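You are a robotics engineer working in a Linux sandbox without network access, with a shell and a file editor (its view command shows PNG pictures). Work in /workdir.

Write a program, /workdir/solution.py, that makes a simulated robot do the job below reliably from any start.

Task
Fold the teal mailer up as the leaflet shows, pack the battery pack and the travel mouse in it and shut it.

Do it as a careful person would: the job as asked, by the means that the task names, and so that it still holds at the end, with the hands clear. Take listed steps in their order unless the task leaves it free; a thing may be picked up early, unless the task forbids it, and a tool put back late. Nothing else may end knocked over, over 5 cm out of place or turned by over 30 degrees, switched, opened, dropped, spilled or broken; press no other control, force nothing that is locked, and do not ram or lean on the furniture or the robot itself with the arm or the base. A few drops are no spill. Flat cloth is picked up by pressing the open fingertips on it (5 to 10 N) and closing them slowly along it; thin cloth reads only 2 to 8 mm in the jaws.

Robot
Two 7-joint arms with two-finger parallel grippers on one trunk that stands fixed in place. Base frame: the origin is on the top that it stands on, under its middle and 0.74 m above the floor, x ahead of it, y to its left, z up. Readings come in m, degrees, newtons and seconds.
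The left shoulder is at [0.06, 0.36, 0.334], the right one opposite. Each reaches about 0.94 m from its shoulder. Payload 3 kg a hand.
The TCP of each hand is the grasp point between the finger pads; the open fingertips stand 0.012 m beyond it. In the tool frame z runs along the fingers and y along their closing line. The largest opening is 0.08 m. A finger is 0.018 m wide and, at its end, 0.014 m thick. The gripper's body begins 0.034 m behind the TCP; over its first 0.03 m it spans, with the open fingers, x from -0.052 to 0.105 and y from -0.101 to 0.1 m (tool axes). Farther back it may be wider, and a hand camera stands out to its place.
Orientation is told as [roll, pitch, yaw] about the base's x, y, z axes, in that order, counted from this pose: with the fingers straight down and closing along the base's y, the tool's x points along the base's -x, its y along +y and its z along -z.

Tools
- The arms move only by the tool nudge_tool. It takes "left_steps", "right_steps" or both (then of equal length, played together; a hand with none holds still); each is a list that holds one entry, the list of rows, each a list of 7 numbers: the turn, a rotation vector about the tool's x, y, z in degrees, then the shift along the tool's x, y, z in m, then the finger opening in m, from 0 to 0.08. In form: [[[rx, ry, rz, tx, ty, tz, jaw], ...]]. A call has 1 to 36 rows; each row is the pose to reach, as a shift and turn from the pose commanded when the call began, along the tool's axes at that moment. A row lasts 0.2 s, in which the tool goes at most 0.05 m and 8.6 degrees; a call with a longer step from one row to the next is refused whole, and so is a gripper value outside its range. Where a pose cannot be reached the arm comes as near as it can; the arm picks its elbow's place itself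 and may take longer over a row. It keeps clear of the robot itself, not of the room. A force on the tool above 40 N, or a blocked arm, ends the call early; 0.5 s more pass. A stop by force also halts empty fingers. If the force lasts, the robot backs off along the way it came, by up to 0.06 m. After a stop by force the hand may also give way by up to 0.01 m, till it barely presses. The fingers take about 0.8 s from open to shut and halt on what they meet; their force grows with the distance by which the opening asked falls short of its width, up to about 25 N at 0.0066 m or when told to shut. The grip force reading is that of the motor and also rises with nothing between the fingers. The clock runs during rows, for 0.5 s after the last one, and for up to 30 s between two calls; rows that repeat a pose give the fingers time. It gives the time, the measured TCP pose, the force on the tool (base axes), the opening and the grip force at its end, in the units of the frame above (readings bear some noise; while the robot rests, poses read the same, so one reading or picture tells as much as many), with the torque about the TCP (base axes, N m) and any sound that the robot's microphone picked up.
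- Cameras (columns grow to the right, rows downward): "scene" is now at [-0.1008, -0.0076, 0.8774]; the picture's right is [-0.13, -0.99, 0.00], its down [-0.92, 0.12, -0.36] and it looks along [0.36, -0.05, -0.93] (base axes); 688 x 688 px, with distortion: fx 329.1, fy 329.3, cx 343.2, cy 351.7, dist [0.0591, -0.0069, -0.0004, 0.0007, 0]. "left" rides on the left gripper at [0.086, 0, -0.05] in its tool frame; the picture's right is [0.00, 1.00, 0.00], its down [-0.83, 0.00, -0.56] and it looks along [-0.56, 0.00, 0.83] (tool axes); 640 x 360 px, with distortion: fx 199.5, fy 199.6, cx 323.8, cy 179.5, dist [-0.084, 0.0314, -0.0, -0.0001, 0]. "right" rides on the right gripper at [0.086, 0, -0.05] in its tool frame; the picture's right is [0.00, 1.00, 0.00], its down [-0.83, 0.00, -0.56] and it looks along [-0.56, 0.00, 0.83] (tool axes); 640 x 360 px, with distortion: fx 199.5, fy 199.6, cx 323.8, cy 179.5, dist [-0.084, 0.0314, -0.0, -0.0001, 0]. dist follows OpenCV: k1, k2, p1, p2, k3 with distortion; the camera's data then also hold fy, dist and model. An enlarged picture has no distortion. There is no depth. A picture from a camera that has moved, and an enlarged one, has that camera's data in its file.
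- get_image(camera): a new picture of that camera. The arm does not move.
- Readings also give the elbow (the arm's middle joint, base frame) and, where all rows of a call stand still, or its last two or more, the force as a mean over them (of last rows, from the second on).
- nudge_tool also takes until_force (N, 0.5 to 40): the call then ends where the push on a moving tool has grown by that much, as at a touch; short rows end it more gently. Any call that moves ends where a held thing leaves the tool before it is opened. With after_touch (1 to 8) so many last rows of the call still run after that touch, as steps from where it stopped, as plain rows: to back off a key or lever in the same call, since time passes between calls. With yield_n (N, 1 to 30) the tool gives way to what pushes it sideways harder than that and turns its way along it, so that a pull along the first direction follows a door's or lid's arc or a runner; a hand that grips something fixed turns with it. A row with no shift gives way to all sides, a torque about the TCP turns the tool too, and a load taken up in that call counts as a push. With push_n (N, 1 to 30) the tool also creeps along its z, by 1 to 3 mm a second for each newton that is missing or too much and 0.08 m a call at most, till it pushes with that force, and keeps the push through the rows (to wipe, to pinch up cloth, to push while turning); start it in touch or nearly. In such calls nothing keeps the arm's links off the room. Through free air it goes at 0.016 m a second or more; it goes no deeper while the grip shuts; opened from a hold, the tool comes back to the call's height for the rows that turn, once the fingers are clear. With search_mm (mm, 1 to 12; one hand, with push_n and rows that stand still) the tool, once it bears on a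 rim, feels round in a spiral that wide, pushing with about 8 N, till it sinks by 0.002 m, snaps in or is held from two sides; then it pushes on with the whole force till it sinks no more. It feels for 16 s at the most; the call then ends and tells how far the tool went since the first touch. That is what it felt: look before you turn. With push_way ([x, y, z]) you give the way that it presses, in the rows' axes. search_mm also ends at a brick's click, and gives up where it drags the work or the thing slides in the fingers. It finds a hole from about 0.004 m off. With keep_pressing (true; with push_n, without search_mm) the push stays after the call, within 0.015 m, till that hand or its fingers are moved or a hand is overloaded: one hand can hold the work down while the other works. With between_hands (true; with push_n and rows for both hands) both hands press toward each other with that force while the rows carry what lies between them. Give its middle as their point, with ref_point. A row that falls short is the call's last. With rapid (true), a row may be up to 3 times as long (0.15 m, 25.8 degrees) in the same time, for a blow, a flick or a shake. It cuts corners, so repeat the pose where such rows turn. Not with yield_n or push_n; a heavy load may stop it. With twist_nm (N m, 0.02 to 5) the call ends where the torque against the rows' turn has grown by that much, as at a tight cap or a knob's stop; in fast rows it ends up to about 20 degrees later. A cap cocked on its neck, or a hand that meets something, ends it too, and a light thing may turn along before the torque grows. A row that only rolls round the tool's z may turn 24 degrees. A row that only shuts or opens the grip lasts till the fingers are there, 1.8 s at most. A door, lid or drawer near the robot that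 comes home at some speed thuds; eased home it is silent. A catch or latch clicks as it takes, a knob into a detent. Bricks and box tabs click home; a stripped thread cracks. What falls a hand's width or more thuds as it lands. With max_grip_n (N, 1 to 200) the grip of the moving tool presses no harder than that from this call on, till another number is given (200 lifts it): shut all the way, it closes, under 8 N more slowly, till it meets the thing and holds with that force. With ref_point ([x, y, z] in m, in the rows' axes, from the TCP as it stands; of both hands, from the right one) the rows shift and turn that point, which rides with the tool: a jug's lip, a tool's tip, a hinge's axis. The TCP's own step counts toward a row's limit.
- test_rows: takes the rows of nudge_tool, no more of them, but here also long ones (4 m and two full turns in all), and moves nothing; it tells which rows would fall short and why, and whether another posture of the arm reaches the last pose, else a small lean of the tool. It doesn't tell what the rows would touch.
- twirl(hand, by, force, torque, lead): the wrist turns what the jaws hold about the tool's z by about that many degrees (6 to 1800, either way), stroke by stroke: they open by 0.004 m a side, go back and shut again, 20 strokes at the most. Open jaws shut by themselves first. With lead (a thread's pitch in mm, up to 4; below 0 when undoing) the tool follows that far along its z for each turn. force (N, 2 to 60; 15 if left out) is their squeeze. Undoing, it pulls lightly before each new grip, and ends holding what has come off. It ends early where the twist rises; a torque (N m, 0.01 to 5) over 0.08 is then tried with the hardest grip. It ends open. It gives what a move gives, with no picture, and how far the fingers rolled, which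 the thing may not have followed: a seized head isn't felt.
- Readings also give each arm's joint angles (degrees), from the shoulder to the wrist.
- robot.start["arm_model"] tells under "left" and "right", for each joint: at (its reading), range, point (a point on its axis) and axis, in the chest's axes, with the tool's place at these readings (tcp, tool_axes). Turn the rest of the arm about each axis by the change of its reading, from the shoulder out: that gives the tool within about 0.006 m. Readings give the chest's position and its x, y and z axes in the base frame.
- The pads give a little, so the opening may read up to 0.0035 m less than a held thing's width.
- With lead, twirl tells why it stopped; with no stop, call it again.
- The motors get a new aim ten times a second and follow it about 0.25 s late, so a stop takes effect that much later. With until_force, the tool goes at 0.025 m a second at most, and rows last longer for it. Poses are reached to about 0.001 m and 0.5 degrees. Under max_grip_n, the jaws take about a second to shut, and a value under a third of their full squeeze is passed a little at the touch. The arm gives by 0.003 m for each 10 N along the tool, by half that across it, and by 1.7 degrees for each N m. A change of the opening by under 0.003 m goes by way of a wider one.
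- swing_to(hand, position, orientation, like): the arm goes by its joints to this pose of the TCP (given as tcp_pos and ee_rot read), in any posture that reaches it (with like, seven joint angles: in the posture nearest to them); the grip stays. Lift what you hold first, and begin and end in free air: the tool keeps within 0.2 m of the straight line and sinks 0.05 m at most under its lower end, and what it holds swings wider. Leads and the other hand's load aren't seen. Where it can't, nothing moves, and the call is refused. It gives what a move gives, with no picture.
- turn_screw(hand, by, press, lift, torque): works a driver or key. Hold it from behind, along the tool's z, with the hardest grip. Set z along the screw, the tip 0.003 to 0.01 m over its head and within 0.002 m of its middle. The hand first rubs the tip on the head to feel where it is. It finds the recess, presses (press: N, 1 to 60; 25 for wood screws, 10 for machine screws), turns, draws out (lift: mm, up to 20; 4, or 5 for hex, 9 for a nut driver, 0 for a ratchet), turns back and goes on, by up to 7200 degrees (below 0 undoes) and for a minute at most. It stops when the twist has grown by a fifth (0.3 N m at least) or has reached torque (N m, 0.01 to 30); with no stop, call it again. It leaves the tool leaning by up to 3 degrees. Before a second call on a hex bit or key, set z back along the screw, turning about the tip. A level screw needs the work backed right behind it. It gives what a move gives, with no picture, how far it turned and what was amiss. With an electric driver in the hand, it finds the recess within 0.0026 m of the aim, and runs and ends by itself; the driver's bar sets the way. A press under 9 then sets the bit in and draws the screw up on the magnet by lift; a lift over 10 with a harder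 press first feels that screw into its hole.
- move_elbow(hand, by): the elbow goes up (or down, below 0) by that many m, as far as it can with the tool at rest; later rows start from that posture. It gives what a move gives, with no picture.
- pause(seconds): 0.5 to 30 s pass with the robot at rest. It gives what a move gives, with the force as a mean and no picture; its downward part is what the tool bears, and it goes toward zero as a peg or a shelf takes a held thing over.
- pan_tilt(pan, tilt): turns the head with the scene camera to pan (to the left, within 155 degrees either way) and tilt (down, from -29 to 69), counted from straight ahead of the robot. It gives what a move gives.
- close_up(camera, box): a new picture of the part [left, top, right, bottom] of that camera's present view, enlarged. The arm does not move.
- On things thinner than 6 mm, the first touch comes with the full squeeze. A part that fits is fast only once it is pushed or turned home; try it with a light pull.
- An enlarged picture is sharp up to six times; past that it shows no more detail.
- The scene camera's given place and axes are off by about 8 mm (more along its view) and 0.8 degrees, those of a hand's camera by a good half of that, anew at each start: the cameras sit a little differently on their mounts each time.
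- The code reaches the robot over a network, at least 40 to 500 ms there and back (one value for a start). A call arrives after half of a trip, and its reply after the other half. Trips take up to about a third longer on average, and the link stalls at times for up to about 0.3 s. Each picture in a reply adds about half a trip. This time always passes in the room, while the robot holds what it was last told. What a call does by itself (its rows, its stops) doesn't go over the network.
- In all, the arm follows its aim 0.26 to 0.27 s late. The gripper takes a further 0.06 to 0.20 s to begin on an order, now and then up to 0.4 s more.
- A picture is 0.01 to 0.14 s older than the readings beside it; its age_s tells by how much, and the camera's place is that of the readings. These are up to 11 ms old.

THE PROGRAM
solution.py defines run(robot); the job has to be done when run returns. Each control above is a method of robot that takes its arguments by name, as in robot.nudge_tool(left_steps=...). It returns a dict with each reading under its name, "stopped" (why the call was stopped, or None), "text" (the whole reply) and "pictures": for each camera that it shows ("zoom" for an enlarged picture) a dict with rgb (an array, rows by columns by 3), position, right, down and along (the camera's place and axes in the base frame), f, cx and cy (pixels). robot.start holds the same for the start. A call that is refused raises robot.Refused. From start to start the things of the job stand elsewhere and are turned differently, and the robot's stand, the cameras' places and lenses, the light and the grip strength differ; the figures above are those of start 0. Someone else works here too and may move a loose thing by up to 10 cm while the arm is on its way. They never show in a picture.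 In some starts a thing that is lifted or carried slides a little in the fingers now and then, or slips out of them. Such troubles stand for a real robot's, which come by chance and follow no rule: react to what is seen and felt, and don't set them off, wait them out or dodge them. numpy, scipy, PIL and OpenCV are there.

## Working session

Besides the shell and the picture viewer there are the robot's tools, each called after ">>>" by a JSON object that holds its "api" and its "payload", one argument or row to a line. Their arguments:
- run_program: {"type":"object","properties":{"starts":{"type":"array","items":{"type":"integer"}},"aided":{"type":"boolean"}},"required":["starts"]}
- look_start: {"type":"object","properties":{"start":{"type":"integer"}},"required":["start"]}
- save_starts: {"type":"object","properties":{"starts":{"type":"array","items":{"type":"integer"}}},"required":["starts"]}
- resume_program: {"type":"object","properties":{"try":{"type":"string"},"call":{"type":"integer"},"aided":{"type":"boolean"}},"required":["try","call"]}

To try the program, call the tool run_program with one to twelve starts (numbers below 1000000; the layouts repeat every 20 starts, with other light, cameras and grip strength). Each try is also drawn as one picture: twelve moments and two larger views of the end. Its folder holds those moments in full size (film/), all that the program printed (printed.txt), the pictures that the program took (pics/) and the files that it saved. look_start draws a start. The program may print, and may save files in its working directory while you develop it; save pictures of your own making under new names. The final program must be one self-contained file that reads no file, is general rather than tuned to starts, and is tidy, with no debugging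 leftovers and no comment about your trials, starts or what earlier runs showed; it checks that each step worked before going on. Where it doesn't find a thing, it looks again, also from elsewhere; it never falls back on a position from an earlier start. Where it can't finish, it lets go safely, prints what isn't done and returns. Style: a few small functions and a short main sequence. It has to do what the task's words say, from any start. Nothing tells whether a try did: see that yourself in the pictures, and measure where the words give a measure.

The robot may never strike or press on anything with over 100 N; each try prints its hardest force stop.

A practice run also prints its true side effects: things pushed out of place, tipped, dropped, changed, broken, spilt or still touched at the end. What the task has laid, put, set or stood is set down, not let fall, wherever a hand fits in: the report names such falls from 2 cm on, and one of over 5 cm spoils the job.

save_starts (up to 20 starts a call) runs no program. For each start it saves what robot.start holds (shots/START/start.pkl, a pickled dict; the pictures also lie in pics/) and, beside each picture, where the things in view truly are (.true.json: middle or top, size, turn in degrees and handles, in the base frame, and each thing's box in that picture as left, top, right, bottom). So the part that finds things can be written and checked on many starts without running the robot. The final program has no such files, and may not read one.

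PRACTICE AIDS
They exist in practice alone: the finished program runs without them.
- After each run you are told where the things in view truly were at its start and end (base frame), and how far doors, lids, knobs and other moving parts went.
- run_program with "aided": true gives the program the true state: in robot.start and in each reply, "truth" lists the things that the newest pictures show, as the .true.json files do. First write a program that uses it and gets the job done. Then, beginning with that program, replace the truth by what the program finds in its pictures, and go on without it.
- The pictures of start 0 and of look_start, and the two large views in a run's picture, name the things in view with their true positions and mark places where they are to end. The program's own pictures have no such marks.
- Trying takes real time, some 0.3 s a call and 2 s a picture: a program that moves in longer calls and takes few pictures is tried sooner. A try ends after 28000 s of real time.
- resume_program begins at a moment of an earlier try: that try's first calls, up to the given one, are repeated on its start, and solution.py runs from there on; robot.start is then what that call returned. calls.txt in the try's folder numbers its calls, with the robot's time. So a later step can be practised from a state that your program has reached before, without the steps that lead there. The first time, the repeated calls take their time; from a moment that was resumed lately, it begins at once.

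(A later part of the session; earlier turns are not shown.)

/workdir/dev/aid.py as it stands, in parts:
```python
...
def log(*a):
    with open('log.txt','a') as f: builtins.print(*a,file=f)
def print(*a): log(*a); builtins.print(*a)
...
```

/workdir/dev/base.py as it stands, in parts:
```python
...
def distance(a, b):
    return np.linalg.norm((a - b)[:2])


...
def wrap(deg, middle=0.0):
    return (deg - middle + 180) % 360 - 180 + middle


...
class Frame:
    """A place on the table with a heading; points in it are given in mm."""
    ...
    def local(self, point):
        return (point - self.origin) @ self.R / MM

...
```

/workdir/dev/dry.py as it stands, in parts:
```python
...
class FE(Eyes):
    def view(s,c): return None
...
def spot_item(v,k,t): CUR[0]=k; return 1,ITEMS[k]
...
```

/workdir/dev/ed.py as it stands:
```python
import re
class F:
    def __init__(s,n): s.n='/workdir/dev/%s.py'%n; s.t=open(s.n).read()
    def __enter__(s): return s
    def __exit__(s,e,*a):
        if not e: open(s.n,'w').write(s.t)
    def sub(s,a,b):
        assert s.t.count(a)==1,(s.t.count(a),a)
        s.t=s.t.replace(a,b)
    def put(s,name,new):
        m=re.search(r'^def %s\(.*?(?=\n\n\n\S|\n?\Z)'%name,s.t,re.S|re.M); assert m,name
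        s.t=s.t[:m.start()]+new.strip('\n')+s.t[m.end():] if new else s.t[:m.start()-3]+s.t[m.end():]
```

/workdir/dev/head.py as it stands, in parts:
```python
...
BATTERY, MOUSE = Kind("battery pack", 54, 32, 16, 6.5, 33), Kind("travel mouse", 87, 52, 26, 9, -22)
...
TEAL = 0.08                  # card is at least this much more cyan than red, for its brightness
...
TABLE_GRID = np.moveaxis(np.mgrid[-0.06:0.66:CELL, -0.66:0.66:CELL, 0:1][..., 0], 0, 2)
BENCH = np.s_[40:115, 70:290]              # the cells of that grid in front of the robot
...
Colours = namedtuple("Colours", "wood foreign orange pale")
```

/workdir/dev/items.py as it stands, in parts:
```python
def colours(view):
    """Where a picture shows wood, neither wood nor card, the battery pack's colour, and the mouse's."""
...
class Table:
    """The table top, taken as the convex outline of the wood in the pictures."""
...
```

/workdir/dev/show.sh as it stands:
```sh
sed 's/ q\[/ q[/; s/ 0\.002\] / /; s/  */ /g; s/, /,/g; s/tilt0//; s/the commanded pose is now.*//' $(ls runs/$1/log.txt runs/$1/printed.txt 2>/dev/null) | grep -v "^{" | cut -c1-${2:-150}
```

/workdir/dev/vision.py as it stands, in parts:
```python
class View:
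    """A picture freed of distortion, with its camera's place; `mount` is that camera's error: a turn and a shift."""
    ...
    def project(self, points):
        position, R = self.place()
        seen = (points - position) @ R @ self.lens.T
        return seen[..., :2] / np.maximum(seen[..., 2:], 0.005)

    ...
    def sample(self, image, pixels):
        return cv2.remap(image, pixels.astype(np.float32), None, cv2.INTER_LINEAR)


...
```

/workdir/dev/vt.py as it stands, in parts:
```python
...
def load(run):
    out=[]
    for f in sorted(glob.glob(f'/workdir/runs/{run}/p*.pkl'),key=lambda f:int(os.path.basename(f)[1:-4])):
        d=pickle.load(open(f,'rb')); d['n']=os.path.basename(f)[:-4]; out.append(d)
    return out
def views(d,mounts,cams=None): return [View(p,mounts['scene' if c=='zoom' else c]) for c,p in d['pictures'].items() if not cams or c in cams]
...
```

```bash
cd /workdir; cat dev/vision.py dev/items.py
```

```text
class View:
    """A picture freed of distortion, with its camera's place; `mount` is that camera's error: a turn and a shift."""

    def __init__(self, picture, mount):
        self.mount = mount
        self.given = picture["position"], np.column_stack([picture["right"], picture["down"], picture["along"]])
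        self.lens = np.array([[picture["f"], 0, picture["cx"]], [0, picture.get("fy", picture["f"]), picture["cy"]], [0, 0, 1]])
        rgb = cv2.undistort(picture["rgb"], self.lens, np.array(picture.get("dist", np.zeros(5))))
        self.rgb = cv2.GaussianBlur(rgb.astype(np.float32), (0, 0), 0.6)
        red, green, blue = np.moveaxis(self.rgb, 2, 0)
        self.cyan = (green + blue) / 2 - red
        self.teal = self.cyan / (red + green + blue + 15)

    def place(self):
        position, R = self.given
        return position + R @ self.mount[3:], R @ cv2.Rodrigues(self.mount[:3])[0]

    def project(self, points):
        position, R = self.place()
        seen = (points - position) @ R @ self.lens.T
        return seen[..., :2] / np.maximum(seen[..., 2:], 0.005)

    def on_level(self, pixels, height):
        """The points at that height which these pixels show."""
        position, R = self.place()
        rays = np.c_[pixels, np.ones(len(pixels))] @ np.linalg.inv(self.lens).T @ R.T
        return position + rays * (height - position[2]) / np.minimum(rays[:, 2:], -0.01)

    def sample(self, image, pixels):
        return cv2.remap(image, pixels.astype(np.float32), None, cv2.INTER_LINEAR)


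def panels():
    """The blank's panels: name, parent, the way from its crease into it, and its outline, starting at the crease."""
    def mirrored(half):
        return half + [(-x, y) for x, y in half[::-1]]

    def both_edges(half):
        return half + [(x, -y) for x, y in half[::-1]]

    ear = [(87.5, 57.5), (134, 57.5), (137.8, 61.5), (137.8, 96), (112.5, 109.6), (87.5, 111.2)]
    wing = [(80, 116), (88, 117.5), (96, 121), (104, 127), (112, 135.5), (121, 146), (129.7, 160.5), (129.7, 194), (80, 211.5)]
    corner = [(53 + 22 * cos(a), 249 + 22 * sin(a)) for a in (0, 22, 45, 68, 90)]
    found = [("floor", None, Y, mirrored([(90.7, -54), (90.7, 54)])),
             ("front wall", "floor", -Y, mirrored([(87.5, -54), (87.5, -112.8), (11, -112.8), (5.5, -102.8)])),
             ("back wall", "floor", Y, mirrored([(87.5, 54), (87.5, 113)])),
             ("lid", "back wall", Y, mirrored([(80, 113), (80, 218)])),
             ("tuck", "lid", Y, mirrored([(75, 218), *corner]))]
    for side, s in (("left", -1), ("right", 1)):
        for name, parent, outline in (("front ear", "front wall", [(x, -y) for x, y in ear]),
                                      ("back ear", "back wall", ear),
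                                      ("wing", "lid", wing),
                                      ("outer wall", "floor", both_edges([(90.7, 55.3), (150, 55.3)])),
                                      ("wall top", f"{side} outer wall", both_edges([(150, 51.7), (156.5, 51.7)])),
                                      ("inner wall", f"{side} wall top", both_edges([(156.5, 49.9), (214.3, 49.9)]))):
            found.append((f"{side} {name}", parent, s * X, [(s * x, y) for x, y in outline]))
    return found


class Mailer:
    """The mailer as hinged panels. Its state is x and y in mm, its heading, and the angle of each crease."""

    def __init__(self):
        self.names, parents, self.outs, outlines = zip(*panels())
        self.parents = [self.names.index(name) if name else None for name in parents]
        self.outlines = [np.c_[outline, np.full(len(outline), CARD / 2)] for outline in outlines]
        self.state = np.zeros(2 + len(self.names))
        self.loose = np.ones(len(self.names) - 1, bool)
        self.chart = np.full((600, 600), -1, np.int16)
        marks = []
        for index, outline in enumerate(self.outlines):
            corners = outline[:, :2].astype(np.float32)
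            cv2.fillPoly(self.chart, [np.round(corners + 300).astype(np.int32)], index)
            for start, end in zip(outline, np.roll(outline, -1, 0)):
                outward = unit(np.cross(end - start, Z)) * np.sign(cv2.contourArea(corners, True))
                count = int(np.linalg.norm(end - start) / 4)
                marks += [(index, start + (end - start) * (i + 0.5) / count, outward) for i in range(count)]
        self.owner, self.marks, self.outward = map(np.array, zip(*marks))
        beyond, parents = self.panel_at(self.marks + self.outward), np.array([-2, *self.parents[1:], -2])
        self.crease = np.where(parents[self.owner] == beyond, self.owner, np.where(parents[beyond] == self.owner, beyond, 0))

    def panel_at(self, points):
        column, row = np.clip(points + 300.5, 0, 599).astype(int).T[:2]
        return self.chart[row, column]

    def __getitem__(self, name):
        return self.state[2 + self.names.index(name)]

    def __setitem__(self, name, angle):
        self.state[2 + self.names.index(name)] = angle

    def expect(self, angles):
        for name, angle in angles.items():
            self[name] = angle

    def frame(self):
        return Frame(self.state[:2] * MM, self.state[2])

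    def put(self, frame):
        self.state[:3] = *frame.origin[:2] / MM, frame.yaw

    def unfolded(self, state):
        """For each panel, the turn and the shift that take it from the flat blank to where it is, in mm."""
        folds = Rotation.from_rotvec(np.vstack([Z, np.cross(self.outs[1:], Z)]) * state[2:, None], degrees=True).as_matrix()
        turns, shifts = [folds[0]], [np.r_[state[:2], 0]]
        for fold, parent, outline in zip(folds[1:], self.parents[1:], self.outlines[1:]):
            turns.append(turns[parent] @ fold)
            shifts.append(shifts[parent] + (turns[parent] - turns[-1]) @ outline[0])
        return np.array(turns), np.array(shifts)

    def placed(self, state, owner, points):
        turns, shifts = self.unfolded(state)
        return (np.einsum("nij,nj->ni", turns[owner], points) + shifts[owner]) * MM

    def in_sight(self, view):
        """The outline's marks on the faces that a camera sees, unless another panel hides them."""
        turns, shifts = self.unfolded(self.state)
        eyes = np.einsum("nji,nj->ni", turns, view.place()[0] / MM - shifts)
        marks = self.marks + np.outer(np.sign(eyes[self.owner, 2]), Z * CARD / 2)
        points = self.placed(self.state, self.owner, marks) / MM
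        sight = unit_rows(eyes[self.owner] - marks)
        clear = (np.abs(sight[:, 2]) > 0.15) & ((self.crease == 0) | (self.state[2 + self.crease] > 25))
        for index, eye in enumerate(eyes):
            there = (points - shifts[index]) @ turns[index]
            part = (CARD / 2 - there[:, 2]) / (eye[2] - there[:, 2])
            met = self.panel_at(there + part[:, None] * (eye - there))
            clear &= (met != index) | (part < 0.003) | (part > 1) | (self.owner == index)
        return self.owner[clear], marks[clear], self.outward[clear]

    def edges(self, view, within):
        """For each mark in sight, the nearest end of the teal across its edge, if there is one within so many mm."""
        owner, marks, outward = self.in_sight(view)
        points, beside, along = (self.placed(self.state, owner, marks + by) for by in (0, outward, np.cross(outward, Z)))
        pixels = view.project(points)
        across = unit_rows(view.project(along) - pixels)[:, ::-1] * (1, -1)
        across *= np.sign(np.sum(across * (view.project(beside) - pixels), 1))[:, None]
        scale = view.lens[0, 0] * MM / np.linalg.norm(points - view.place()[0], axis=1)
        offsets = np.arange(-24, 25)
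        lines = pixels[:, None] + across[:, None] * offsets[:, None]
        cyan, teal = view.sample(view.cyan, lines), view.sample(view.teal, lines)
        drop = np.roll(cyan, 1, 1) - np.roll(cyan, -1, 1)
        before, after, inside = np.roll(drop, 1, 1), np.roll(drop, -1, 1), np.roll(teal, 2, 1)
        ends = (drop > before) & (drop >= after) & (drop > 4) & (inside > TEAL) & (inside - np.roll(teal, -2, 1) > 0.1)
        ends &= np.abs(offsets) < np.minimum(within * scale + 1.5, 22)[:, None]
        rows, best = np.arange(len(marks)), np.argmin(np.where(ends, np.abs(offsets), 99), 1)
        peak = ((before - after) / np.minimum(before + after - 2 * drop, -1e-3) / 2)[rows, best]
        level = np.sum(across * pixels, 1) + offsets[best] + peak
        found = ends[rows, best] & np.all((pixels > 25) & (pixels < np.array(view.teal.shape[::-1]) - 25), 1)
        return Edges(view, *(a[found] for a in (owner, marks, across, level, 1 / np.hypot(0.6, 0.6 * scale))))

    def misses(self, state, edges):
        pixels = edges.view.project(self.placed(state, edges.owner, edges.marks))
        return (np.sum(edges.across * pixels, 1) - edges.level) * edges.weight

    def fit(self, views, slack, mounts=()):
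        """Move the state, each part within its slack, till the outline lies on the edges in the pictures.

        Cameras whose mounts are given are calibrated along with it."""
        free = np.flatnonzero(slack)
        spread = np.concatenate([slack[free], *[MOUNT_ERROR] * len(mounts)])
        prior = np.r_[self.state[free], np.zeros(6 * len(mounts))]
        values = np.concatenate([self.state[free], *mounts])

        def misses(values):
            self.state[free] = values[:len(free)]
            for mount, value in zip(mounts, values[len(free):].reshape(-1, 6)):
                mount[:] = value
            return np.concatenate([self.misses(self.state, edges) for edges in found])

        for within in (16, 12, 8, 5, 3, 2, 2):
            found = [self.edges(view, within) for view in views]
            slopes = np.column_stack([misses(values + change / 100) for change in np.diag(spread)])
            now = misses(values)
            slopes, step = (slopes - now[:, None]) * 100, np.zeros(len(values))
            for _ in range(5):
                trust = 0.2 / (1 + ((now + slopes @ step) / (within / 2)) ** 2)
                step = np.linalg.solve(slopes.T * trust @ slopes + np.eye(len(step)),
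                                       (prior - values) / spread - slopes.T * trust @ now)
            values = values + step * spread
            misses(values)

    def support(self, view):
        """The share of the outline in sight that lies on an edge in a picture."""
        return len(self.edges(view, 1).owner) / max(1, len(self.in_sight(view)[0]))

    def scan(self, views, name):
        """Set a panel to the angle at which most of the outline lies on edges."""
        def matched(angle):
            self[name] = angle
            return sum(len(self.edges(view, 0.8).owner) for view in views)
        self[name] = max(range(-28, 130, 4), key=matched)

    def follow(self, views, changed):
        """Fit the state to new pictures; gives the support in the first of them."""
        for scanned in (changed, ()):
            self.fit(views, np.r_[8, 8, 3, np.where(np.abs(self.state[3:]) > 3, 5, 2) * self.loose])
            for name in scanned:
                self.scan(views, name)
        return self.support(views[0])

    def lock(self, side):
        """Note that a side is finished, so that its panels no longer move."""
        for panel in ("front ear", "back ear", "outer wall", "wall top", "inner wall"):
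            self[f"{side} {panel}"] = 90
            self.loose[self.names.index(f"{side} {panel}") - 1] = False

    def shadow(self, view, to_pixels, shape):
        """The mailer's silhouette, drawn where a function puts its corners."""
        image = np.zeros(shape, np.uint8)
        for turned, shift, outline in zip(*self.unfolded(self.state), self.outlines):
            cv2.fillPoly(image, [np.round(to_pixels(view.project((outline @ turned.T + shift) * MM))).astype(np.int32)], 1)
        return image

    def search(self, view):
        """Find the mailer, folded as far as it is, anywhere on the table."""
        teal = (view.sample(view.teal, view.project(TABLE_GRID)) > TEAL).astype(np.float32)
        teal, best = cv2.copyMakeBorder(teal, 100, 100, 100, 100, cv2.BORDER_CONSTANT), (0, 0, 0)
        for yaw in range(0, 360, 3):
            self.put(Frame(PIVOT, yaw))
            shape = self.shadow(view, lambda p: (view.on_level(p, 0) - PIVOT)[:, 1::-1] / CELL + 100, (201, 201))
            scores = cv2.matchTemplate(teal, 2.0 * shape.astype(np.float32) - cv2.dilate(shape, np.ones((9, 9))), cv2.TM_CCORR)
            best = max(best, (scores.max() / shape.sum(), scores.argmax(), yaw))
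        self.put(Frame(TABLE_GRID.reshape(-1, 3)[best[1]], best[2]))
        return best[0]


def colours(view):
    """Where a picture shows wood, neither wood nor card, the battery pack's colour, and the mouse's."""
    tint = np.log(view.rgb[..., 1:] + 8) - np.log(view.rgb[..., :1] + 8)
    bench = view.sample(tint, view.project(TABLE_GRID[BENCH])).reshape(-1, 2)
    warm = np.vstack([bench[bench[:, 1] < -0.2], (-0.25, -0.55)])
    green, blue = np.moveaxis(tint - np.median(warm[warm[:, 1] < np.percentile(warm[:, 1], 10) + 0.2], 0), 2, 0)
    unlike, card = np.clip(np.hypot(green, blue) * 5 - 0.7, 0, 1), view.teal > TEAL
    orange, pale = (green < -0.2) & (blue < green), (blue > 0.25) & ~card & (view.rgb[..., 1] > 45)
    return Colours(*np.float32([unlike < 0.2, unlike * ~card, orange, pale]))


class Table:
    """The table top, taken as the convex outline of the wood in the pictures."""

    def __init__(self, views):
        wood = np.any([view.sample(colours(view).wood, view.project(TABLE_GRID)) > 0.5 for view in views], 0)
        wood = cv2.morphologyEx(wood.astype(np.uint8), cv2.MORPH_OPEN, np.ones((7, 7)), borderValue=0)
        patches = cv2.connectedComponents(wood)[1]
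        wood &= np.isin(patches, patches[BENCH])
        self.top = cv2.fillConvexPoly(np.zeros(wood.shape, np.float32), cv2.convexHull(cv2.findNonZero(wood)), 1)
        self.outline = cv2.convexHull(TABLE_GRID[wood > 0][:, :2].astype(np.float32))
        self.edge = np.percentile((TABLE_GRID[..., 0] * wood).max(0)[BENCH[1]], 70)

    def margin(self, point):
        return cv2.pointPolygonTest(self.outline, (float(point[0]), float(point[1])), True)


def body(kind):
    """Points whose hull is an item, in mm: a block for the battery pack, a dome for the mouse."""
    if kind is BATTERY:
        return np.array([(x, y, z) for x in (-0.5, 0.5) for y in (-0.5, 0.5) for z in (0, 1)]) * kind[1:4]
    ring = np.array([(cos(a), sin(a)) for a in range(0, 360, 15)])
    ring = np.sign(ring) * np.abs(ring) ** 0.75 / 2
    layers = ((0.95, 0), (1.02, 0.5), (0.86, 0.82), (0.5, 1))
    return np.vstack([np.c_[ring * scale, np.full(len(ring), z)] for scale, z in layers]) * kind[1:4]


def outline_match(view, foreign, own, points):
    """How well the hull of some points matches a patch of an item's own colour, up to 1."""
    hull = cv2.convexHull(view.project(points).astype(np.float32))[:, 0]
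    hull = np.vstack([hull, hull[:1]])
    run = np.r_[0, np.cumsum(np.linalg.norm(np.diff(hull, axis=0), axis=1))]
    rim = np.column_stack([np.interp(np.arange(80) * run[-1] / 80, run, part) for part in hull.T])
    sizes = np.array([0.2, 0.45, 0.7, 0.88, 0.97, 1.03, 1.12, 1.3])
    rings = rim.mean(0) + (rim - rim.mean(0)) * sizes[:, None, None]
    cover = view.sample(foreign, rings).mean(1)
    return (cover[2:5].mean() - cover[5:].mean()) * min(1.0, 1.8 * view.sample(own, rings[:3]).mean())


def likely_spots(view, kind, foreign, own, table):
    """The few places on the table, in mm, where an item's colour stands alone."""
    above = view.project(TABLE_GRID + Z * kind.height * MM / 2)

    def mean(image, size):
        cells = (round(size * MM / CELL) // 2 * 2 + 1,) * 2
        return cv2.blur(view.sample(image, above) * table.top, cells)

    likely = mean(own, kind.width * 0.8) * np.sqrt(np.abs(mean(1 - foreign, kind.length * 1.6)))
    for _ in range(3):
        spot = TABLE_GRID.reshape(-1, 3)[likely.argmax()]
        likely[np.linalg.norm(TABLE_GRID - spot, axis=2) < 0.05] = -1
        yield spot / MM


def spot_item(view, kind, table):
    """How well the best patch of a picture matches an item, and its place."""
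    seen, shape = colours(view), body(kind)
    own = seen.pale if kind is MOUSE else seen.orange

    def mismatch(place):
        return -outline_match(view, seen.foreign, own, (shape @ turn(Z, place[2]).T + (*place[:2], 0)) * MM)

    guesses = [spot + Z * yaw for spot in likely_spots(view, kind, seen.foreign, own, table) for yaw in (0, 60, 120)]
    fits = [minimize(mismatch, guess, method="Nelder-Mead", tol=0.3,
                     options={"initial_simplex": guess + np.diag([8, 8, 25, 0])[:, :3]}) for guess in guesses]
    best = min(fits, key=lambda fit: fit.fun)
    return -best.fun, Frame(best.x[:2] * MM, best.x[2])


class Eyes:
    """The cameras, and what they have shown of the table and the mailer."""

    def __init__(self, rig):
        self.rig, self.mailer = rig, Mailer()
        self.mounts = {camera: np.zeros(6) for camera in ("scene", *HANDS)}
        self.scene = self.table = None

    def view(self, camera):
        return View(self.rig.robot.get_image(camera=camera)["pictures"][camera], self.mounts[camera])

    def zoom(self):
        """The scene camera's picture of the mailer, enlarged."""
        middle, half = self.scene.project(self.mailer.frame().at(0, 35, 30)), 0.34 * self.scene.lens[0, 0]
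        box = np.clip(np.r_[middle - half, middle + half], 0, len(self.scene.teal)).astype(int).tolist()
        return View(self.rig.robot.close_up(camera="scene", box=box)["pictures"]["zoom"], self.mounts["scene"])

    def hover(self, hand, point, yaw):
        """A picture from a hand held over a point."""
        self.rig.swing(hand, (point, axes(Z, turn(Z, yaw * side_of(hand)) @ X)))
        return self.view(hand)

    def survey(self):
        """Find the flat blank and the table; pictures of the blank from several sides set the cameras right."""
        self.rig.stand_by(*HANDS)
        for attempt in tries("the flat mailer was not found"):
            if attempt:
                self.rig.robot.pan_tilt(pan=(0, 15, -15)[attempt], tilt=65)
            self.scene, *aside = map(self.view, self.mounts)
            if self.mailer.search(self.scene) < 0.5:
                continue
            middle, views = self.mailer.frame().at(0, 50), [self.zoom(), *aside]
            over = np.array([np.clip(middle[0] + 0.06, 0.36, 0.44), np.clip(middle[1], -0.1, 0.1), 0.18])
            for hand in HANDS:
                views += [self.hover(hand, over, yaw) for yaw in (-30, 90)]
                self.rig.stand_by(hand)
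            self.mailer.fit(views, np.r_[10, 10, 3, np.zeros(16)], list(self.mounts.values()))
            if min(self.mailer.support(views[0]), self.mailer.support(self.zoom())) > 0.3:
                break
        self.table = Table([self.scene, *aside])

    def look(self, *changed):
        """Where the mailer is now; the angles of the panels named are measured afresh."""
        mailer, views = self.mailer, [self.zoom(), *map(self.view, HANDS)]
        expected = mailer.state.copy()
        support, nearby = mailer.follow(views, changed), mailer.state.copy()
        if support < 0.5:
            mailer.state = expected
            mailer.search(views[0])
            if mailer.follow(views, changed) < max(0.4, support + 0.03):
                mailer.state = nearby
        return mailer.frame()

    def find(self, kind):
        """An item's place on the table; if it isn't seen from where the hands stand by, they look around."""
        def views():
            yield map(self.view, self.mounts)
            for x, y, yaw in ((0.40, 0.10, 0), (0.36, 0.14, 90), (0.42, 0.34, -20)):
                for hand in HANDS:
                    view = self.hover(hand, np.array([x, y * side_of(hand), 0.27]), yaw)
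                    self.rig.stand_by(hand)
                    yield [view]

        for batch in views():
            match, item = max((spot_item(view, kind, self.table) for view in batch), key=lambda found: found[0])
            if match > 0.55:
                return item
        raise Trouble(f"the {kind.name} was not found")

    def is_packed(self, kind):
        """Whether enough of an item's colour shows inside the mailer."""
        view, box = self.zoom(), self.mailer.frame()
        inside = box.origin + np.moveaxis(np.mgrid[-78:79:2, -50:51:2, 20:21][..., 0], 0, 2) @ box.R.T * MM
        own = colours(view).pale if kind is MOUSE else colours(view).orange
        return view.sample(own, view.project(inside)).sum() * 4 > 0.45 * kind.length * kind.width
```

```bash
cd /workdir; for s in 4 19; do echo "--- $s"; sh dev/show.sh 070_start$s 170 | head -40; done; echo --- 5;  sh dev/show.sh 070_start5 170 | grep -A32 "== packing the battery"; sh dev/show.sh 070_start5 170 | head -20
```

```text
--- 4
== finding the mailer 0.0 #0
edge 0.428 [ 319.5 -143.4 95.7]
== clearing the work area 33.1 #17
 find p01 battery pack 0.00 [0.197 0.054] -109 err [ 2.2 -1.3] 0
 find p02 travel mouse 0.00 [ 0.253 -0.481] 185 err [2.5 1.1] -1
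 find p03 battery pack 0.00 [0.197 0.054] 71 err [ 2.3 -1.4] 0
 close battery pack 0.43 [0.195 0.056] 65 err [ 0.8 -3.7] -6
 find p04 battery pack 0.00 [0.197 0.054] 71 err [ 2.9 -1.6] -0
 close battery pack 0.29 [0.193 0.058] 80 err [ 0. -6.5] 9
 find p05 battery pack 0.00 [0.197 0.054] 72 err [ 2.4 -1.5] 1
 close battery pack 0.43 [0.195 0.056] 65 err [ 0.9 -3.9] -6
 find p06 battery pack 0.00 [0.197 0.054] 71 err [ 2.5 -1.8] 0
 close battery pack 0.41 [0.197 0.056] 69 err [ 0.4 -1.9] -2
 find p07 battery pack 0.00 [0.196 0.054] 72 err [ 2.7 -1.9] 1
 close battery pack 0.30 [0.196 0.058] 65 err [-1.1 -3.8] -6
 find p08 battery pack 0.00 [0.197 0.054] 71 err [ 2.5 -1.6] 0
 close battery pack 0.45 [0.197 0.056] 69 err [ 0.6 -1.7] -2
 find p09 battery pack 0.00 [0.197 0.054] 72 err [ 2.6 -1.6] 1
Stopped: the battery pack could not be taken. Not done: clearing the work area,the front wall,the ears,the back wall and the left side,the right side,packing the battery 
Stopped: the battery pack could not be taken. Not done: clearing the work area,the front wall,the ears,the back wall and the left side,the right side,packing the battery 
--- 19
== finding the mailer 0.0 #0
edge 0.472 [343.1 -29.2 117.4]
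== clearing the work area 29.7 #17
 find p01 battery pack 0.00 [0.412 0.239] 117 err [1.3 1.8] 0
 find p02 travel mouse 0.00 [ 0.247 -0.384] 185 err [2.3 2.2] -1
 find p03 battery pack 0.00 [0.412 0.239] 117 err [1.5 1.8] 0
 close battery pack 0.17 [0.403 0.257] 117 err [21. 1.1] 0
 find p04 battery pack 0.00 [0.412 0.239] 117 err [1.3 1.6] -0
 close battery pack 0.15 [0.411 0.251] 29 err [12.6 -2.6] -88
 find p05 battery pack 0.00 [0.412 0.239] 117 err [0.9 1.3] -0
 close battery pack 0.17 [0.404 0.257] 117 err [20.8 1.1] 0
 find p06 battery pack 0.00 [0.412 0.24 ] -63 err [1.6 1.6] 0
 close battery pack 0.17 [0.411 0.251] 28 err [12.4 -2.7] -89
 find p07 battery pack 0.00 [0.412 0.239] -63 err [1.3 1.6] 0
 close battery pack 0.16 [0.404 0.257] 118 err [21. 1.] 1
 find p08 battery pack 0.00 [0.412 0.239] 117 err [1.3 1.7] 0
 close battery pack 0.16 [0.403 0.258] 122 err [21.9 1.1] 5
 find p09 battery pack 0.00 [0.412 0.239] 117 err [1.4 1.6] 0
Stopped: the battery pack could not be taken. Not done: clearing the work area,the front wall,the ears,the back wall and the left side,the right side,packing the battery 
Stopped: the battery pack could not be taken. Not done: clearing the work area,the front wall,the ears,the back wall and the left side,the right side,packing the battery 
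--- 5
== packing the battery pack 627.7 #315
 p72 LOOK t=628 #318 [0.7] err[0.4 1.6 0.3] | LBE=89 RBE=89 @[0.401,-0.003] -91
 find p73 battery pack 0.00 [0.385 0.29 ] -75 err [-0.1 0.5] -0
 close battery pack 0.39 [0.383 0.289] -75 err [-0.3 2. ] 0
 find p74 battery pack 0.00 [0.384 0.29 ] 105 err [0.1 0.5] 0
 close battery pack 0.37 [0.383 0.289] 103 err [-0.2 1.9] -2
 find p75 battery pack 0.00 [0.385 0.29 ] -75 err [-0.1 0.4] 0
 close battery pack 0.34 [0.383 0.292] -74 err [2.8 0.9] 1
 find p76 battery pack 0.00 [0.385 0.29 ] 105 err [-0.3 0.4] 0
 close battery pack 0.41 [0.383 0.289] -75 err [-0.4 1.8] -0
 find p77 battery pack 0.00 [0.385 0.29 ] 105 err [0. 0.5] 0
 close battery pack 0.35 [0.384 0.29 ] 104 err [0.1 1.5] -1
 find p78 battery pack 0.00 [0.385 0.29 ] 105 err [-0.1 0.5] 0
 close battery pack 0.35 [0.383 0.289] -77 err [-0.2 2. ] -2
 find p79 battery pack 0.00 [0.384 0.29 ] 105 err [0.3 0.5] -0
Stopped: the battery pack could not be taken. Not done: packing the battery pack,packing the travel mouse,the left wing,the tuck and the right wing,shutting the lid.
Stopped: the battery pack could not be taken. Not done: packing the battery pack,packing the travel mouse,the left wing,the tuck and the right wing,shutting the lid.
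== finding the mailer 0.0 #0
edge 0.476 [372.1 -26.4 92.5]
== clearing the work area 31.3 #17
 find p01 battery pack 0.00 [0.227 0.158] 82 err [-1. 0.3] 2
 find p02 travel mouse 0.00 [ 0.305 -0.381] 186 err [0. 0.8] -0
 find p03 battery pack 0.00 [0.228 0.158] 83 err [-1.1 0.2] 3
 close battery pack 0.83 [0.278 0.222] 85 err [-3.5 -0.5] 0
 find p04 battery pack 0.00 [0.278 0.225] 87 err [-0.9 0.1] 2
 close battery pack 0.91 [0.278 0.225] 85 err [-0.6 -0.1] -0
item t=64 l p[0.2815,0.2253,0.0192] d[0.1 0.2 0. ] F[0.1,0.1,0.2] g0.0535 q[ 27 12 6 167 24 16 3]
shifted t=68 l p[0.3886,0.2912,0.0195] d[-0.4 -0.4 -0.2] F[-0.7,-0.4,0.0] g0.0535 q[ 20 17 -6 155 24 24 4]
 find p05 battery pack 0.00 [0.386 0.294] 102 err [ 3.6 -2.1] -3
 find p06 travel mouse 0.00 [ 0.305 -0.381] 186 err [-0.2 0.8] -0
== the front wall 75.0 #51
 p07 LOOK t=75 #54 [0.76] FW~0 err[-0.9 -0.2 0. ] | @[0.372,-0.025] 92
dragged t=96 l p[0.412,-0.0286,0.0179] d[-0.2 0.1 2.1] F[-4.1,0.6,9.2] g0.0799 q[ 44 38 -2 112 25 56 23]
 p08 LOOK t=103 #63 [0.07,0.76] FW~0 err[-0.6 -0.4 0.1] | @[0.437,-0.027] 92
grip t=117 r p[0.5258,-0.0497,0.0264] d[-0.2 -0.5 0.5] F[-0.8,0.1,1.3] g0.0033 q[ 26 60 1 73 19 97 -72]
 p09 r FW=30 @[0.435,-0.027] 92 tilt1
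upright t=123 r p[0.4949,-0.0507,0.0439] d[ 0.5 -0.2 1.9] F[0.3,-0.7,4.6] g0.0026 q[ 42 28 -6 129 7 23 -62]
```

```bash
cd /workdir; for s in 4 19 5; do echo "--- $s"; ls runs/070_start$s/pics | tail -12 | tr '\n' ' '; done; grep -n "get_image" runs/070_start19/calls.txt | tail -8
```

```text
--- 4
084_left.json 084_left.png 085_right.json 085_right.png 089_left.json 089_left.png 093_scene.json 093_scene.png 094_left.json 094_left.png 095_right.json 095_right.png --- 19
084_left.json 084_left.png 085_right.json 085_right.png 089_left.json 089_left.png 093_scene.json 093_scene.png 094_left.json 094_left.png 095_right.json 095_right.png --- 5
407_left.json 407_left.png 408_right.json 408_right.png 411_left.json 411_left.png 415_scene.json 415_scene.png 416_left.json 416_left.png 417_right.json 417_right.png 65:65 88.1 s get_image
69:69 93.2 s get_image
70:70 93.6 s get_image
71:71 93.9 s get_image
74:74 99.0 s get_image
78:78 104.0 s get_image
79:79 104.4 s get_image
80:80 104.7 s get_image
```

```bash
cd /workdir; python -c "
from PIL import Image
fs=['runs/070_start4/pics/089_left.png','runs/070_start19/pics/089_left.png','runs/070_start5/pics/411_left.png']
im=Image.new('RGB',(1280,720))
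for i,f in enumerate(fs): im.paste(Image.open(f),((i%2)*640,(i//2)*360))
im.save('pics/m.png')"; cat runs/070_start19/pics/089_left.json; cat dev/v6.py dev/vt.py dev/vhead.py
```

```text
{"position": [0.3707, 0.3164, 0.1057], "right": [0.8864, 0.4629, 0.0006], "down": [0.3807, -0.7298, 0.5678], "along": [0.2633, -0.5031, -0.8232], "f": 199.5, "cx": 323.8, "cy": 179.5, "fy": 199.6, "dist": [-0.084, 0.0314, -0.0, -0.0001, 0], "model": "radial", "age_s": 0.047}exec(open('/workdir/dev/vt.py').read())
for run in sorted(glob.glob('/workdir/runs/06[4-9]_*')):
    run=os.path.basename(run); D=load(run)
    if len(D)<6 or D[1].get("tag")!="calib": continue
    M,mounts,*_=calibrate(D); TB=Table(views(D[0],mounts))
    for d in D:
        if d.get('tag') not in('start','low'): continue
        for kind in (BATTERY,MOUSE):
            t=[t for t in d['truth'] if t['name']==kind.name]
            if not t: continue
            T=Frame(t[0]['centre'],t[0]['yaw']+90*(kind is MOUSE)); out=''
            if d['tag']=='low':
                h=list(d['pictures'])[0]
                if np.linalg.norm((d['reply'][h+'_tcp_pos']-T.origin)[:2])>.11: continue
            for c,v in zip(d['pictures'],views(d,mounts)):
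                t0=time.time(); s,f=spot_item(v,kind,TB); e=T.local(f.origin)
                out+=' | %s %.2f %5.1f %5.1f %3.0f'%(c[0],s,e[0],e[1],wrap(2*(f.yaw-T.yaw))/2)
            print(run[4:],d['tag'],kind.name[0],out,'%.2fs'%(time.time()-t0))
"""offline perception harness"""
import sys,glob,pickle,time,os
os.environ['OMP_NUM_THREADS']='1'; os.environ['OPENBLAS_NUM_THREADS']='1'
exec(''.join(open('/workdir/dev/%s.py'%f).read() for f in ('head','base','vision','items')))
cv2.setNumThreads(1)
from PIL import Image
np.set_printoptions(precision=2,suppress=True,linewidth=200)
a=open('/workdir/dev/aid.py').read(); exec(a[a.index('PARTS='):a.index('def note')])
NAME=lambda k:k.replace('lid wing','wing').replace('tuck flap','tuck')
def tangles(d): return {NAME(t['name'][12:]):t['now'] for t in d['truth'] if 'now' in t and 'mailer' in t['name']}
def load(run):
    out=[]
    for f in sorted(glob.glob(f'/workdir/runs/{run}/p*.pkl'),key=lambda f:int(os.path.basename(f)[1:-4])):
        d=pickle.load(open(f,'rb')); d['n']=os.path.basename(f)[:-4]; out.append(d)
    return out
def views(d,mounts,cams=None): return [View(p,mounts['scene' if c=='zoom' else c]) for c,p in d['pictures'].items() if not cams or c in cams]
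def err(M,d):
    t=true_box(d); f=M.frame(); return np.r_[t.local(f.origin)[:2],wrap(f.yaw-t.yaw)]
def calibrate(D):
    mounts={c:np.zeros(6) for c in ('scene','left','right')}; M=Mailer()
    sc=M.search(views(D[0],mounts,['scene'])[0]); e0=err(M,D[0])
    V=[v for d in D[1:6] for v in views(d,mounts)]+views(D[0],mounts,['left','right'])
    slack=np.zeros(19); slack[:3]=10,10,3
    n=M.fit(V,slack,list(mounts.values())); return M,mounts,sc,e0,n,V
def draw(M,v,zoom=1):
    im=cv2.resize(np.clip(v.rgb*1.3,0,255).astype(np.uint8),None,fx=zoom,fy=zoom,interpolation=cv2.INTER_CUBIC)
    o,m,_=M.in_sight(v); P=lambda p:tuple(np.round((p+.5)*zoom-.5).astype(int))
    for p in v.project(M.placed(M.state,o,m)): cv2.circle(im,P(np.clip(p,-9999,9999)),1,(255,0,0),-1)
    e=M.edges(v,2)
    for p in v.project(M.placed(M.state,e.owner,e.marks)): cv2.circle(im,P(p),1,(255,255,0),-1)
    return im
TEAL = 0.08              # card is at least this much more cyan than red, for its brightness
MOUNT_ERROR = np.array([0.008, 0.008, 0.008, 0.005, 0.005, 0.005])
CELL = 0.004
TABLE_GRID = np.moveaxis(np.mgrid[-0.06:0.66:CELL, -0.66:0.66:CELL, 0:1][..., 0], 0, 2)
Edges = namedtuple("Edges", "view owner marks across level weight")


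def unit_rows(a):
    return a / np.maximum(np.linalg.norm(a, axis=1, keepdims=True), 1e-9)
Colours = namedtuple("Colours", "wood foreign orange pale")
```

View /workdir/pics/m.png

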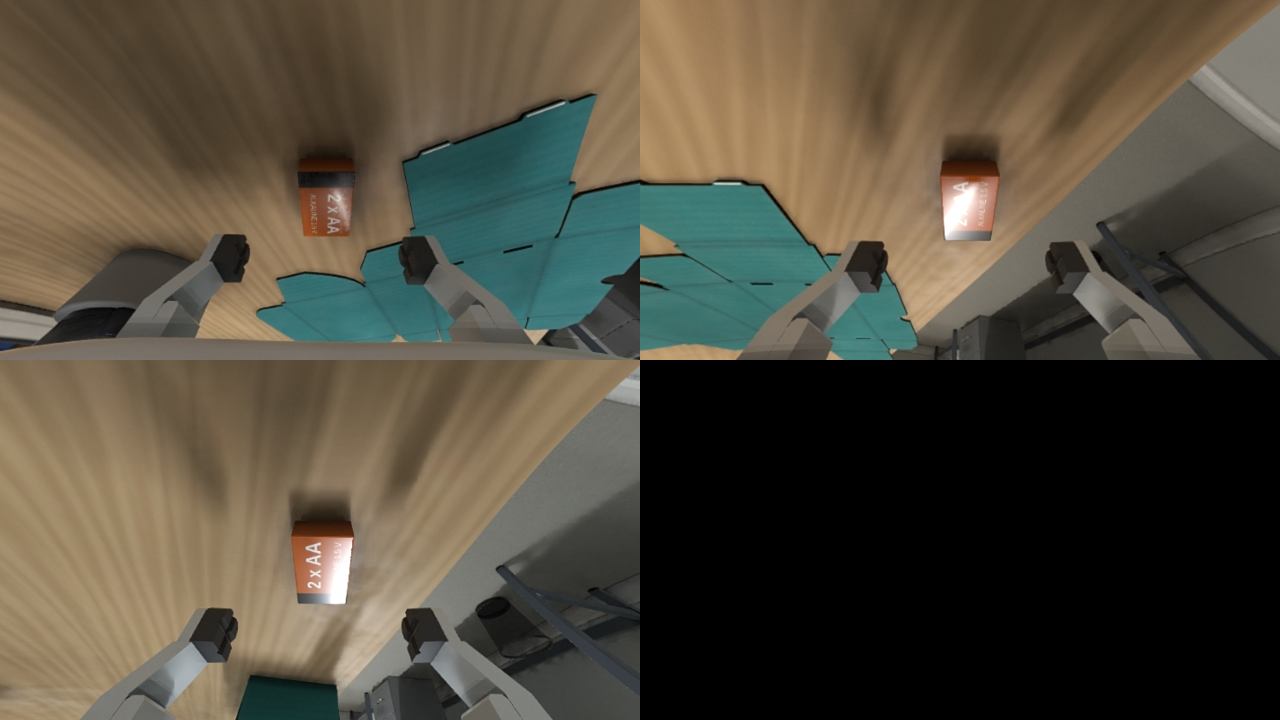

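```bash
cd /workdir; cat > dev/v12.py <<'EOF'
exec(open('/workdir/dev/vt.py').read())
import json
def pic(f):
    p=json.load(open(f[:-3]+'json')); p={k:(np.array(v) if isinstance(v,list) else v) for k,v in p.items()}; p['rgb']=np.array(Image.open(f).convert('RGB')); return p
if __name__=='__main__':
  rows=[]
  for f in ['runs/070_start4/pics/089_left.png','runs/070_start19/pics/089_left.png','runs/070_start5/pics/411_left.png']:
    v=View(pic(f),np.zeros(6)); c=colours(v)
    tint = np.log(v.rgb[..., 1:] + 8) - np.log(v.rgb[..., :1] + 8)
    bench = v.sample(tint, v.project(TABLE_GRID[BENCH])).reshape(-1, 2)
    warm = np.vstack([bench[bench[:, 1] < -0.2], (-0.25, -0.55)]); ref=np.median(warm[warm[:, 1] < np.percentile(warm[:, 1], 10) + 0.2], 0)
    print(ref, tint[120,250], tint[190,325],tint[215,310],tint[225,335])
    g,b=np.moveaxis(tint-ref,2,0); red=np.clip(-(g-0.42*b)*5,0,1)
    s=np.s_[100:280,220:440]
    rows.append(np.hstack([v.rgb[s]]+[np.dstack([m[s]*255]*3) for m in (c.foreign,c.orange,red,c.pale)]))
  Image.fromarray(np.vstack(rows).astype(np.uint8)).save('pics/m.png')
EOF
python dev/v12.py; ls runs/070_start1/pics | wc -l; grep -c get_image runs/070_start1/calls.txt
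```

```text
[-0.18 -0.45] [-0.19 -0.46] [-0.41 -0.66] [-0.54 -1.  ] [-0.43 -0.69]
[-0.2  -0.51] [-0.2  -0.51] [-0.04 -0.06] [ 0. -0.] [-0.27 -0.38]
[-0.13 -0.38] [-0.14 -0.41] [-0.3  -0.43] [-0.22 -0.34] [0. 0.]
408
162
```

View /workdir/pics/m.png

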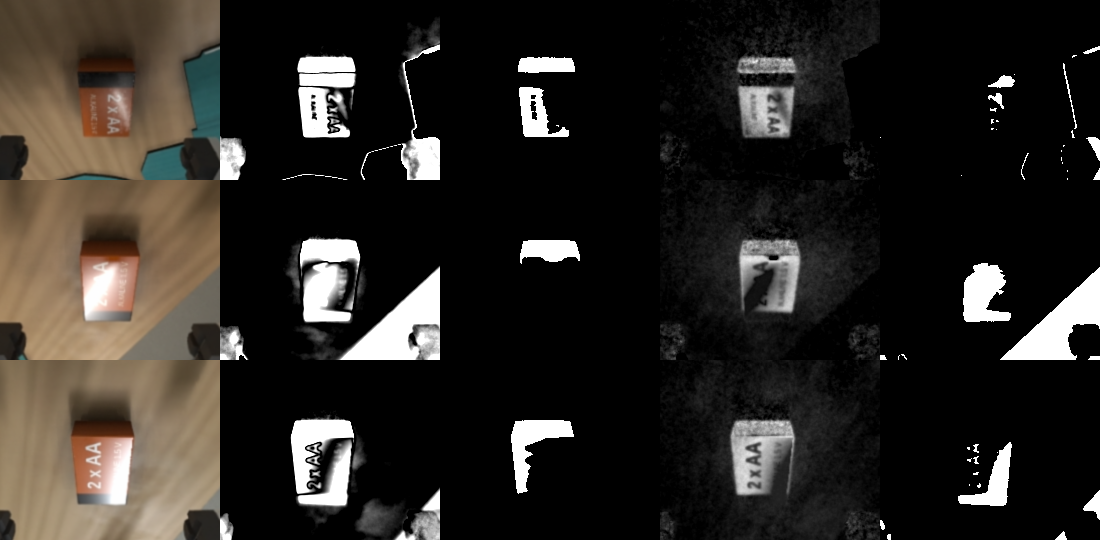

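```bash
cd /workdir; python - <<'EOF'
import sys; sys.path.insert(0,'dev')
from ed import F
with F('items') as f:
    f.sub('''    unlike, card = np.clip(np.hypot(green, blue) * 5 - 0.7, 0, 1), view.teal > TEAL
    orange, pale = (green < -0.2) & (blue < green), (blue > 0.25) & ~card & (view.rgb[..., 1] > 45)
    return Colours(*np.float32([unlike < 0.2, unlike * ~card, orange, pale]))''',
'''    red, card = 0.42 * blue - green, view.teal > TEAL      # glare adds white, which leaves this red as it is
    unlike = np.clip(np.maximum(np.hypot(green, blue) * 5 - 0.7, red * 18 - 1.1), 0, 1)
    pale = (blue > 0.25) & ~card & (view.rgb[..., 1] > 45)
    return Colours(*np.float32([unlike < 0.2, unlike * ~card, red > 0.11, pale]))''')
EOF
cat > dev/v13.py <<'EOF'
exec(open('/workdir/dev/v12.py').read().split("if __name__")[0])
def table_of(run):
    st=pickle.load(open(f'/workdir/runs/{run}/stage1.pkl','rb')); TB=Table.__new__(Table); TB.__dict__.update(st[3]); return TB,st[2]
def tf(t,kind): return Frame(t['centre'],t['yaw']+90*(kind is MOUSE))
def res(v,kind,TB,T):
    s,f=spot_item(v,kind,TB); e=T.local(f.origin); return '%.2f(%.0f,%.0f,%.0f)'%(s,e[0],e[1],wrap(2*(f.yaw-T.yaw))/2)
for run in sys.argv[2:]:
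    TB,mounts=table_of(run); D=load(run); places={BATTERY:[],MOUSE:[]}; out={BATTERY:[],MOUSE:[]}
    for d in D:
        for kind in places:
            t=[t for t in d['truth'] if t['name']==kind.name]
            if t and t[0]['centre'][2]<0.0145 and all(distance(tf(t[0],kind).origin,p.origin)>.002 for p in places[kind]):
                if d['tag']=='find' or 'f' not in sys.argv[1]: places[kind].append(tf(t[0],kind))
                if d['tag']=='find' and 'f' in sys.argv[1]:
                    out[kind].append('F '+' '.join(res(v,kind,TB,places[kind][-1]) for v in views(d,mounts)))
    n=0
    if 'c' in sys.argv[1]:
      for f in sorted(glob.glob(f'/workdir/runs/{run}/pics/*t.png')):
        p=json.load(open(f[:-3]+'json'))
        if p['position'][2]>.15 or p['along'][2]>-.5: continue
        tcp=np.array(p['position'])+np.array(p['along'])*0.125
        for kind in places:
            near=sorted(places[kind],key=lambda T:distance(T.origin,tcp))
            if near and distance(near[0].origin,tcp)<.035 and len([o for o in out[kind] if o[0]=='C'])<3:
                out[kind].append('C '+res(View(pic(f),mounts[f.split('_')[-1][:-4]]),kind,TB,near[0]))
    for kind in out: print(run[4:],kind.name[0],' | '.join(out[kind]))
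EOF
python dev/v13.py fc $(cd runs; ls -d 070*)
```

```text
start1 b F 0.21(4,1,6) 0.39(-300,-571,-69) 0.59(-291,-553,-37) | F 0.29(0,1,1) 0.66(1,0,-0) 0.59(-902,261,80) | F 0.00(443,633,1) 0.00(443,633,1) 0.59(268,578,-7) | C 0.77(-1,1,-1) | C 0.85(0,1,1) | C 0.75(-0,2,2)
start1 t F 0.59(-3,2,2) 0.38(245,-514,-54) 0.90(2,1,-0) | F 0.76(-1,3,1) 0.47(7,2,-2) 0.88(0,-2,-1) | C 0.91(1,1,-0) | C 0.95(2,-1,-0) | C 0.76(1,-1,2)
start10 b F 0.11(2,1,1) 0.39(-70,-803,-78) 0.56(-61,-770,-6) | F 0.46(1,3,12) 0.37(-518,-772,-67) 0.56(-506,-747,-32) | F 0.08(-10,-4,-19) 0.11(0,-3,12) 0.56(-266,-541,-11) | C 0.22(-1,-0,0) | C 0.85(1,-1,1) | C 0.60(4,-2,1)
start10 t F 0.65(-4,4,1) 0.36(119,-799,79) 0.89(-0,1,-0) | F 0.76(-1,4,0) 0.50(6,4,-2) 0.88(-1,-2,-0) | F 0.75(-4,2,1) 0.40(0,6,-3) 0.87(0,-1,0) | C 0.95(-2,-1,-0) | C 0.97(-1,-0,1) | C 0.84(-2,-1,1)
start11 b F 0.08(-12,-1,89) 0.80(0,1,-0) 0.53(345,740,-30) | F 0.16(-0,-3,-6) 0.81(0,1,1) 0.54(406,743,-35) | F 0.06(1,4,14) 0.01(-15,7,60) 0.53(295,477,-26) | C 0.09(9,-10,89) | C 0.21(-3,-1,-11) | C 0.61(-1,3,-2)
start11 t F 0.62(-3,3,2) 0.44(241,-410,-58) 0.88(1,0,-0) | F 0.74(-2,4,0) 0.50(6,8,-3) 0.87(-0,-2,0) | C 0.96(-1,-1,-0) | C 0.96(-1,-1,-0) | C 0.85(-2,-1,0)
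start13 b F 0.00(-108,908,33) 0.37(-207,801,-16) 0.58(-194,779,19) | F 0.30(2,1,-9) 0.45(6,1,1) 0.50(112,921,80) | F 0.00(457,623,0) 0.04(-17,-4,75) 0.59(314,562,-14) | C 0.53(-0,4,-1) | C 0.08(20,0,2) | C 0.69(-1,2,-0)
start13 t F 0.58(-4,5,1) 0.39(244,-513,-51) 0.88(0,2,-0) | F 0.74(-1,5,1) 0.48(5,3,-3) 0.86(-0,-0,-1) | C 0.92(-2,-0,-0) | C 0.94(-1,1,1) | C 0.78(-1,1,1)
start17 b F -0.00(242,881,10) 0.35(127,824,-80) 0.60(121,779,-8) | F 0.01(21,5,43) 0.39(9,-0,0) 0.60(492,781,-31) | F 0.00(447,635,1) 0.21(6,20,-25) 0.61(311,553,-16) | C 0.34(1,1,-0) | C 0.72(1,-0,1) | C 0.77(2,0,1)
start17 t F 0.60(-2,3,3) 0.40(-85,-401,-47) 0.90(2,2,-0) | F 0.75(-1,3,1) 0.49(8,4,-5) 0.87(0,-2,0) | F 0.75(-2,-0,-1) 0.45(309,-343,-55) 0.86(1,-2,1) | C 0.31(231,10,3) | C 0.51(-124,48,84) | C 0.38(-116,-59,-88)
start18 b F 0.10(-12,-1,7) 0.40(64,-739,18) 0.63(-1,1,3) | F 0.07(-16,-0,-14) 0.70(-1,1,-2) 0.54(-737,-316,-69) | F 0.00(-456,-625,0) 0.01(-19,-13,76) 0.54(-285,-504,-20) | C 0.23(2,-2,0) | C 0.44(1,2,-0) | C 0.45(7,3,0)
start18 t F 0.64(-3,3,2) 0.42(254,-393,61) 0.86(1,1,-1) | F 0.75(-2,3,1) 0.50(6,7,-3) 0.87(0,-2,0) | C 0.90(1,1,-0) | C 0.95(0,-0,0) | C 0.80(-1,-0,-1)
start19 b F 0.17(4,-1,1) 0.76(0,2,0) 0.73(1,0,-1) | C 0.38(7,1,0) | C 0.39(1,1,-0) | C 0.44(1,1,4)
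start19 t F 0.56(-3,4,-1) 0.39(201,-407,-50) 0.86(2,2,-1)
start2 b F 0.01(11,1,40) 0.77(0,2,1) 0.50(452,609,43) | F 0.23(-1,2,1) 0.40(7,0,-0) 0.51(613,591,29) | F 0.00(452,627,0) 0.07(21,23,76) 0.56(300,488,-25) | C 0.07(0,-13,3) | C 0.17(-15,-97,45) | C 0.17(-13,-95,45)
start2 t F 0.64(-3,3,1) 0.41(256,-413,-52) 0.90(0,0,-1) | F 0.78(-2,3,1) 0.54(5,6,-3) 0.87(-0,-2,1) | C 0.95(-1,-1,-0) | C 0.97(-1,-1,1) | C 0.84(-2,-4,2)
start4 b F 0.01(-21,-5,37) 0.73(2,-1,0) 0.63(675,85,-86) | C 0.87(-0,-1,0) | C 0.88(-0,-1,0) | C 0.87(-0,-1,0)
start4 t F 0.37(146,-505,-32) 0.38(195,-509,-54) 0.90(3,1,-1)
start5 b F 0.07(-14,-8,74) 0.39(-719,-34,-67) 0.59(-1,-0,3) | F 0.07(-17,2,-20) 0.41(-792,72,-69) 0.50(-764,72,72) | F 0.30(3,-1,-2) 0.82(-1,0,-0) 0.50(-728,449,60) | C 0.11(82,-26,-89) | C 0.92(-1,-0,0) | C 0.84(-1,1,-0)
start5 t F 0.61(-3,3,2) 0.41(253,-413,-55) 0.86(-0,1,-0)
start7 b F 0.16(-18,0,-8) 0.67(-1,1,2) 0.49(-726,-405,-70) | F 0.08(-18,2,0) 0.70(-2,1,-1) 0.49(-613,-471,-50) | F 0.00(-452,-626,0) 0.12(3,-8,-12) 0.49(-255,-482,-12) | C 0.86(1,-0,-1) | C 0.73(2,2,-2) | C 0.55(2,2,0)
start7 t F 0.70(-1,2,0) 0.41(257,-412,-62) 0.87(1,0,-1) | F 0.80(-1,1,0) 0.48(6,7,-2) 0.87(1,-2,1) | C 0.93(1,1,-0) | C 0.95(1,-0,1) | C 0.85(1,0,1)
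start8 b F 0.01(-16,-5,81) 0.46(1,1,-3) 0.59(339,-767,23) | F 0.04(-10,-6,65) 0.22(-3,-2,-1) 0.50(273,-789,46) | F 0.17(-7,-1,3) 0.76(1,-0,1) 0.50(10,-944,27) | F 0.00(-445,-636,1) 0.00(-445,-636,1) 0.59(-293,-583,-12) | C 0.84(54,18,1) | C 0.89(0,-0,-1) | C 0.28(1,-0,-3)
start8 t F 0.61(-3,3,0) 0.40(243,-512,-53) 0.88(0,1,0) | F 0.78(-1,4,0) 0.52(6,4,-5) 0.84(-1,-1,-1) | C 0.89(-2,-1,-0) | C 0.91(-1,1,-1) | C 0.78(-2,3,3)
```

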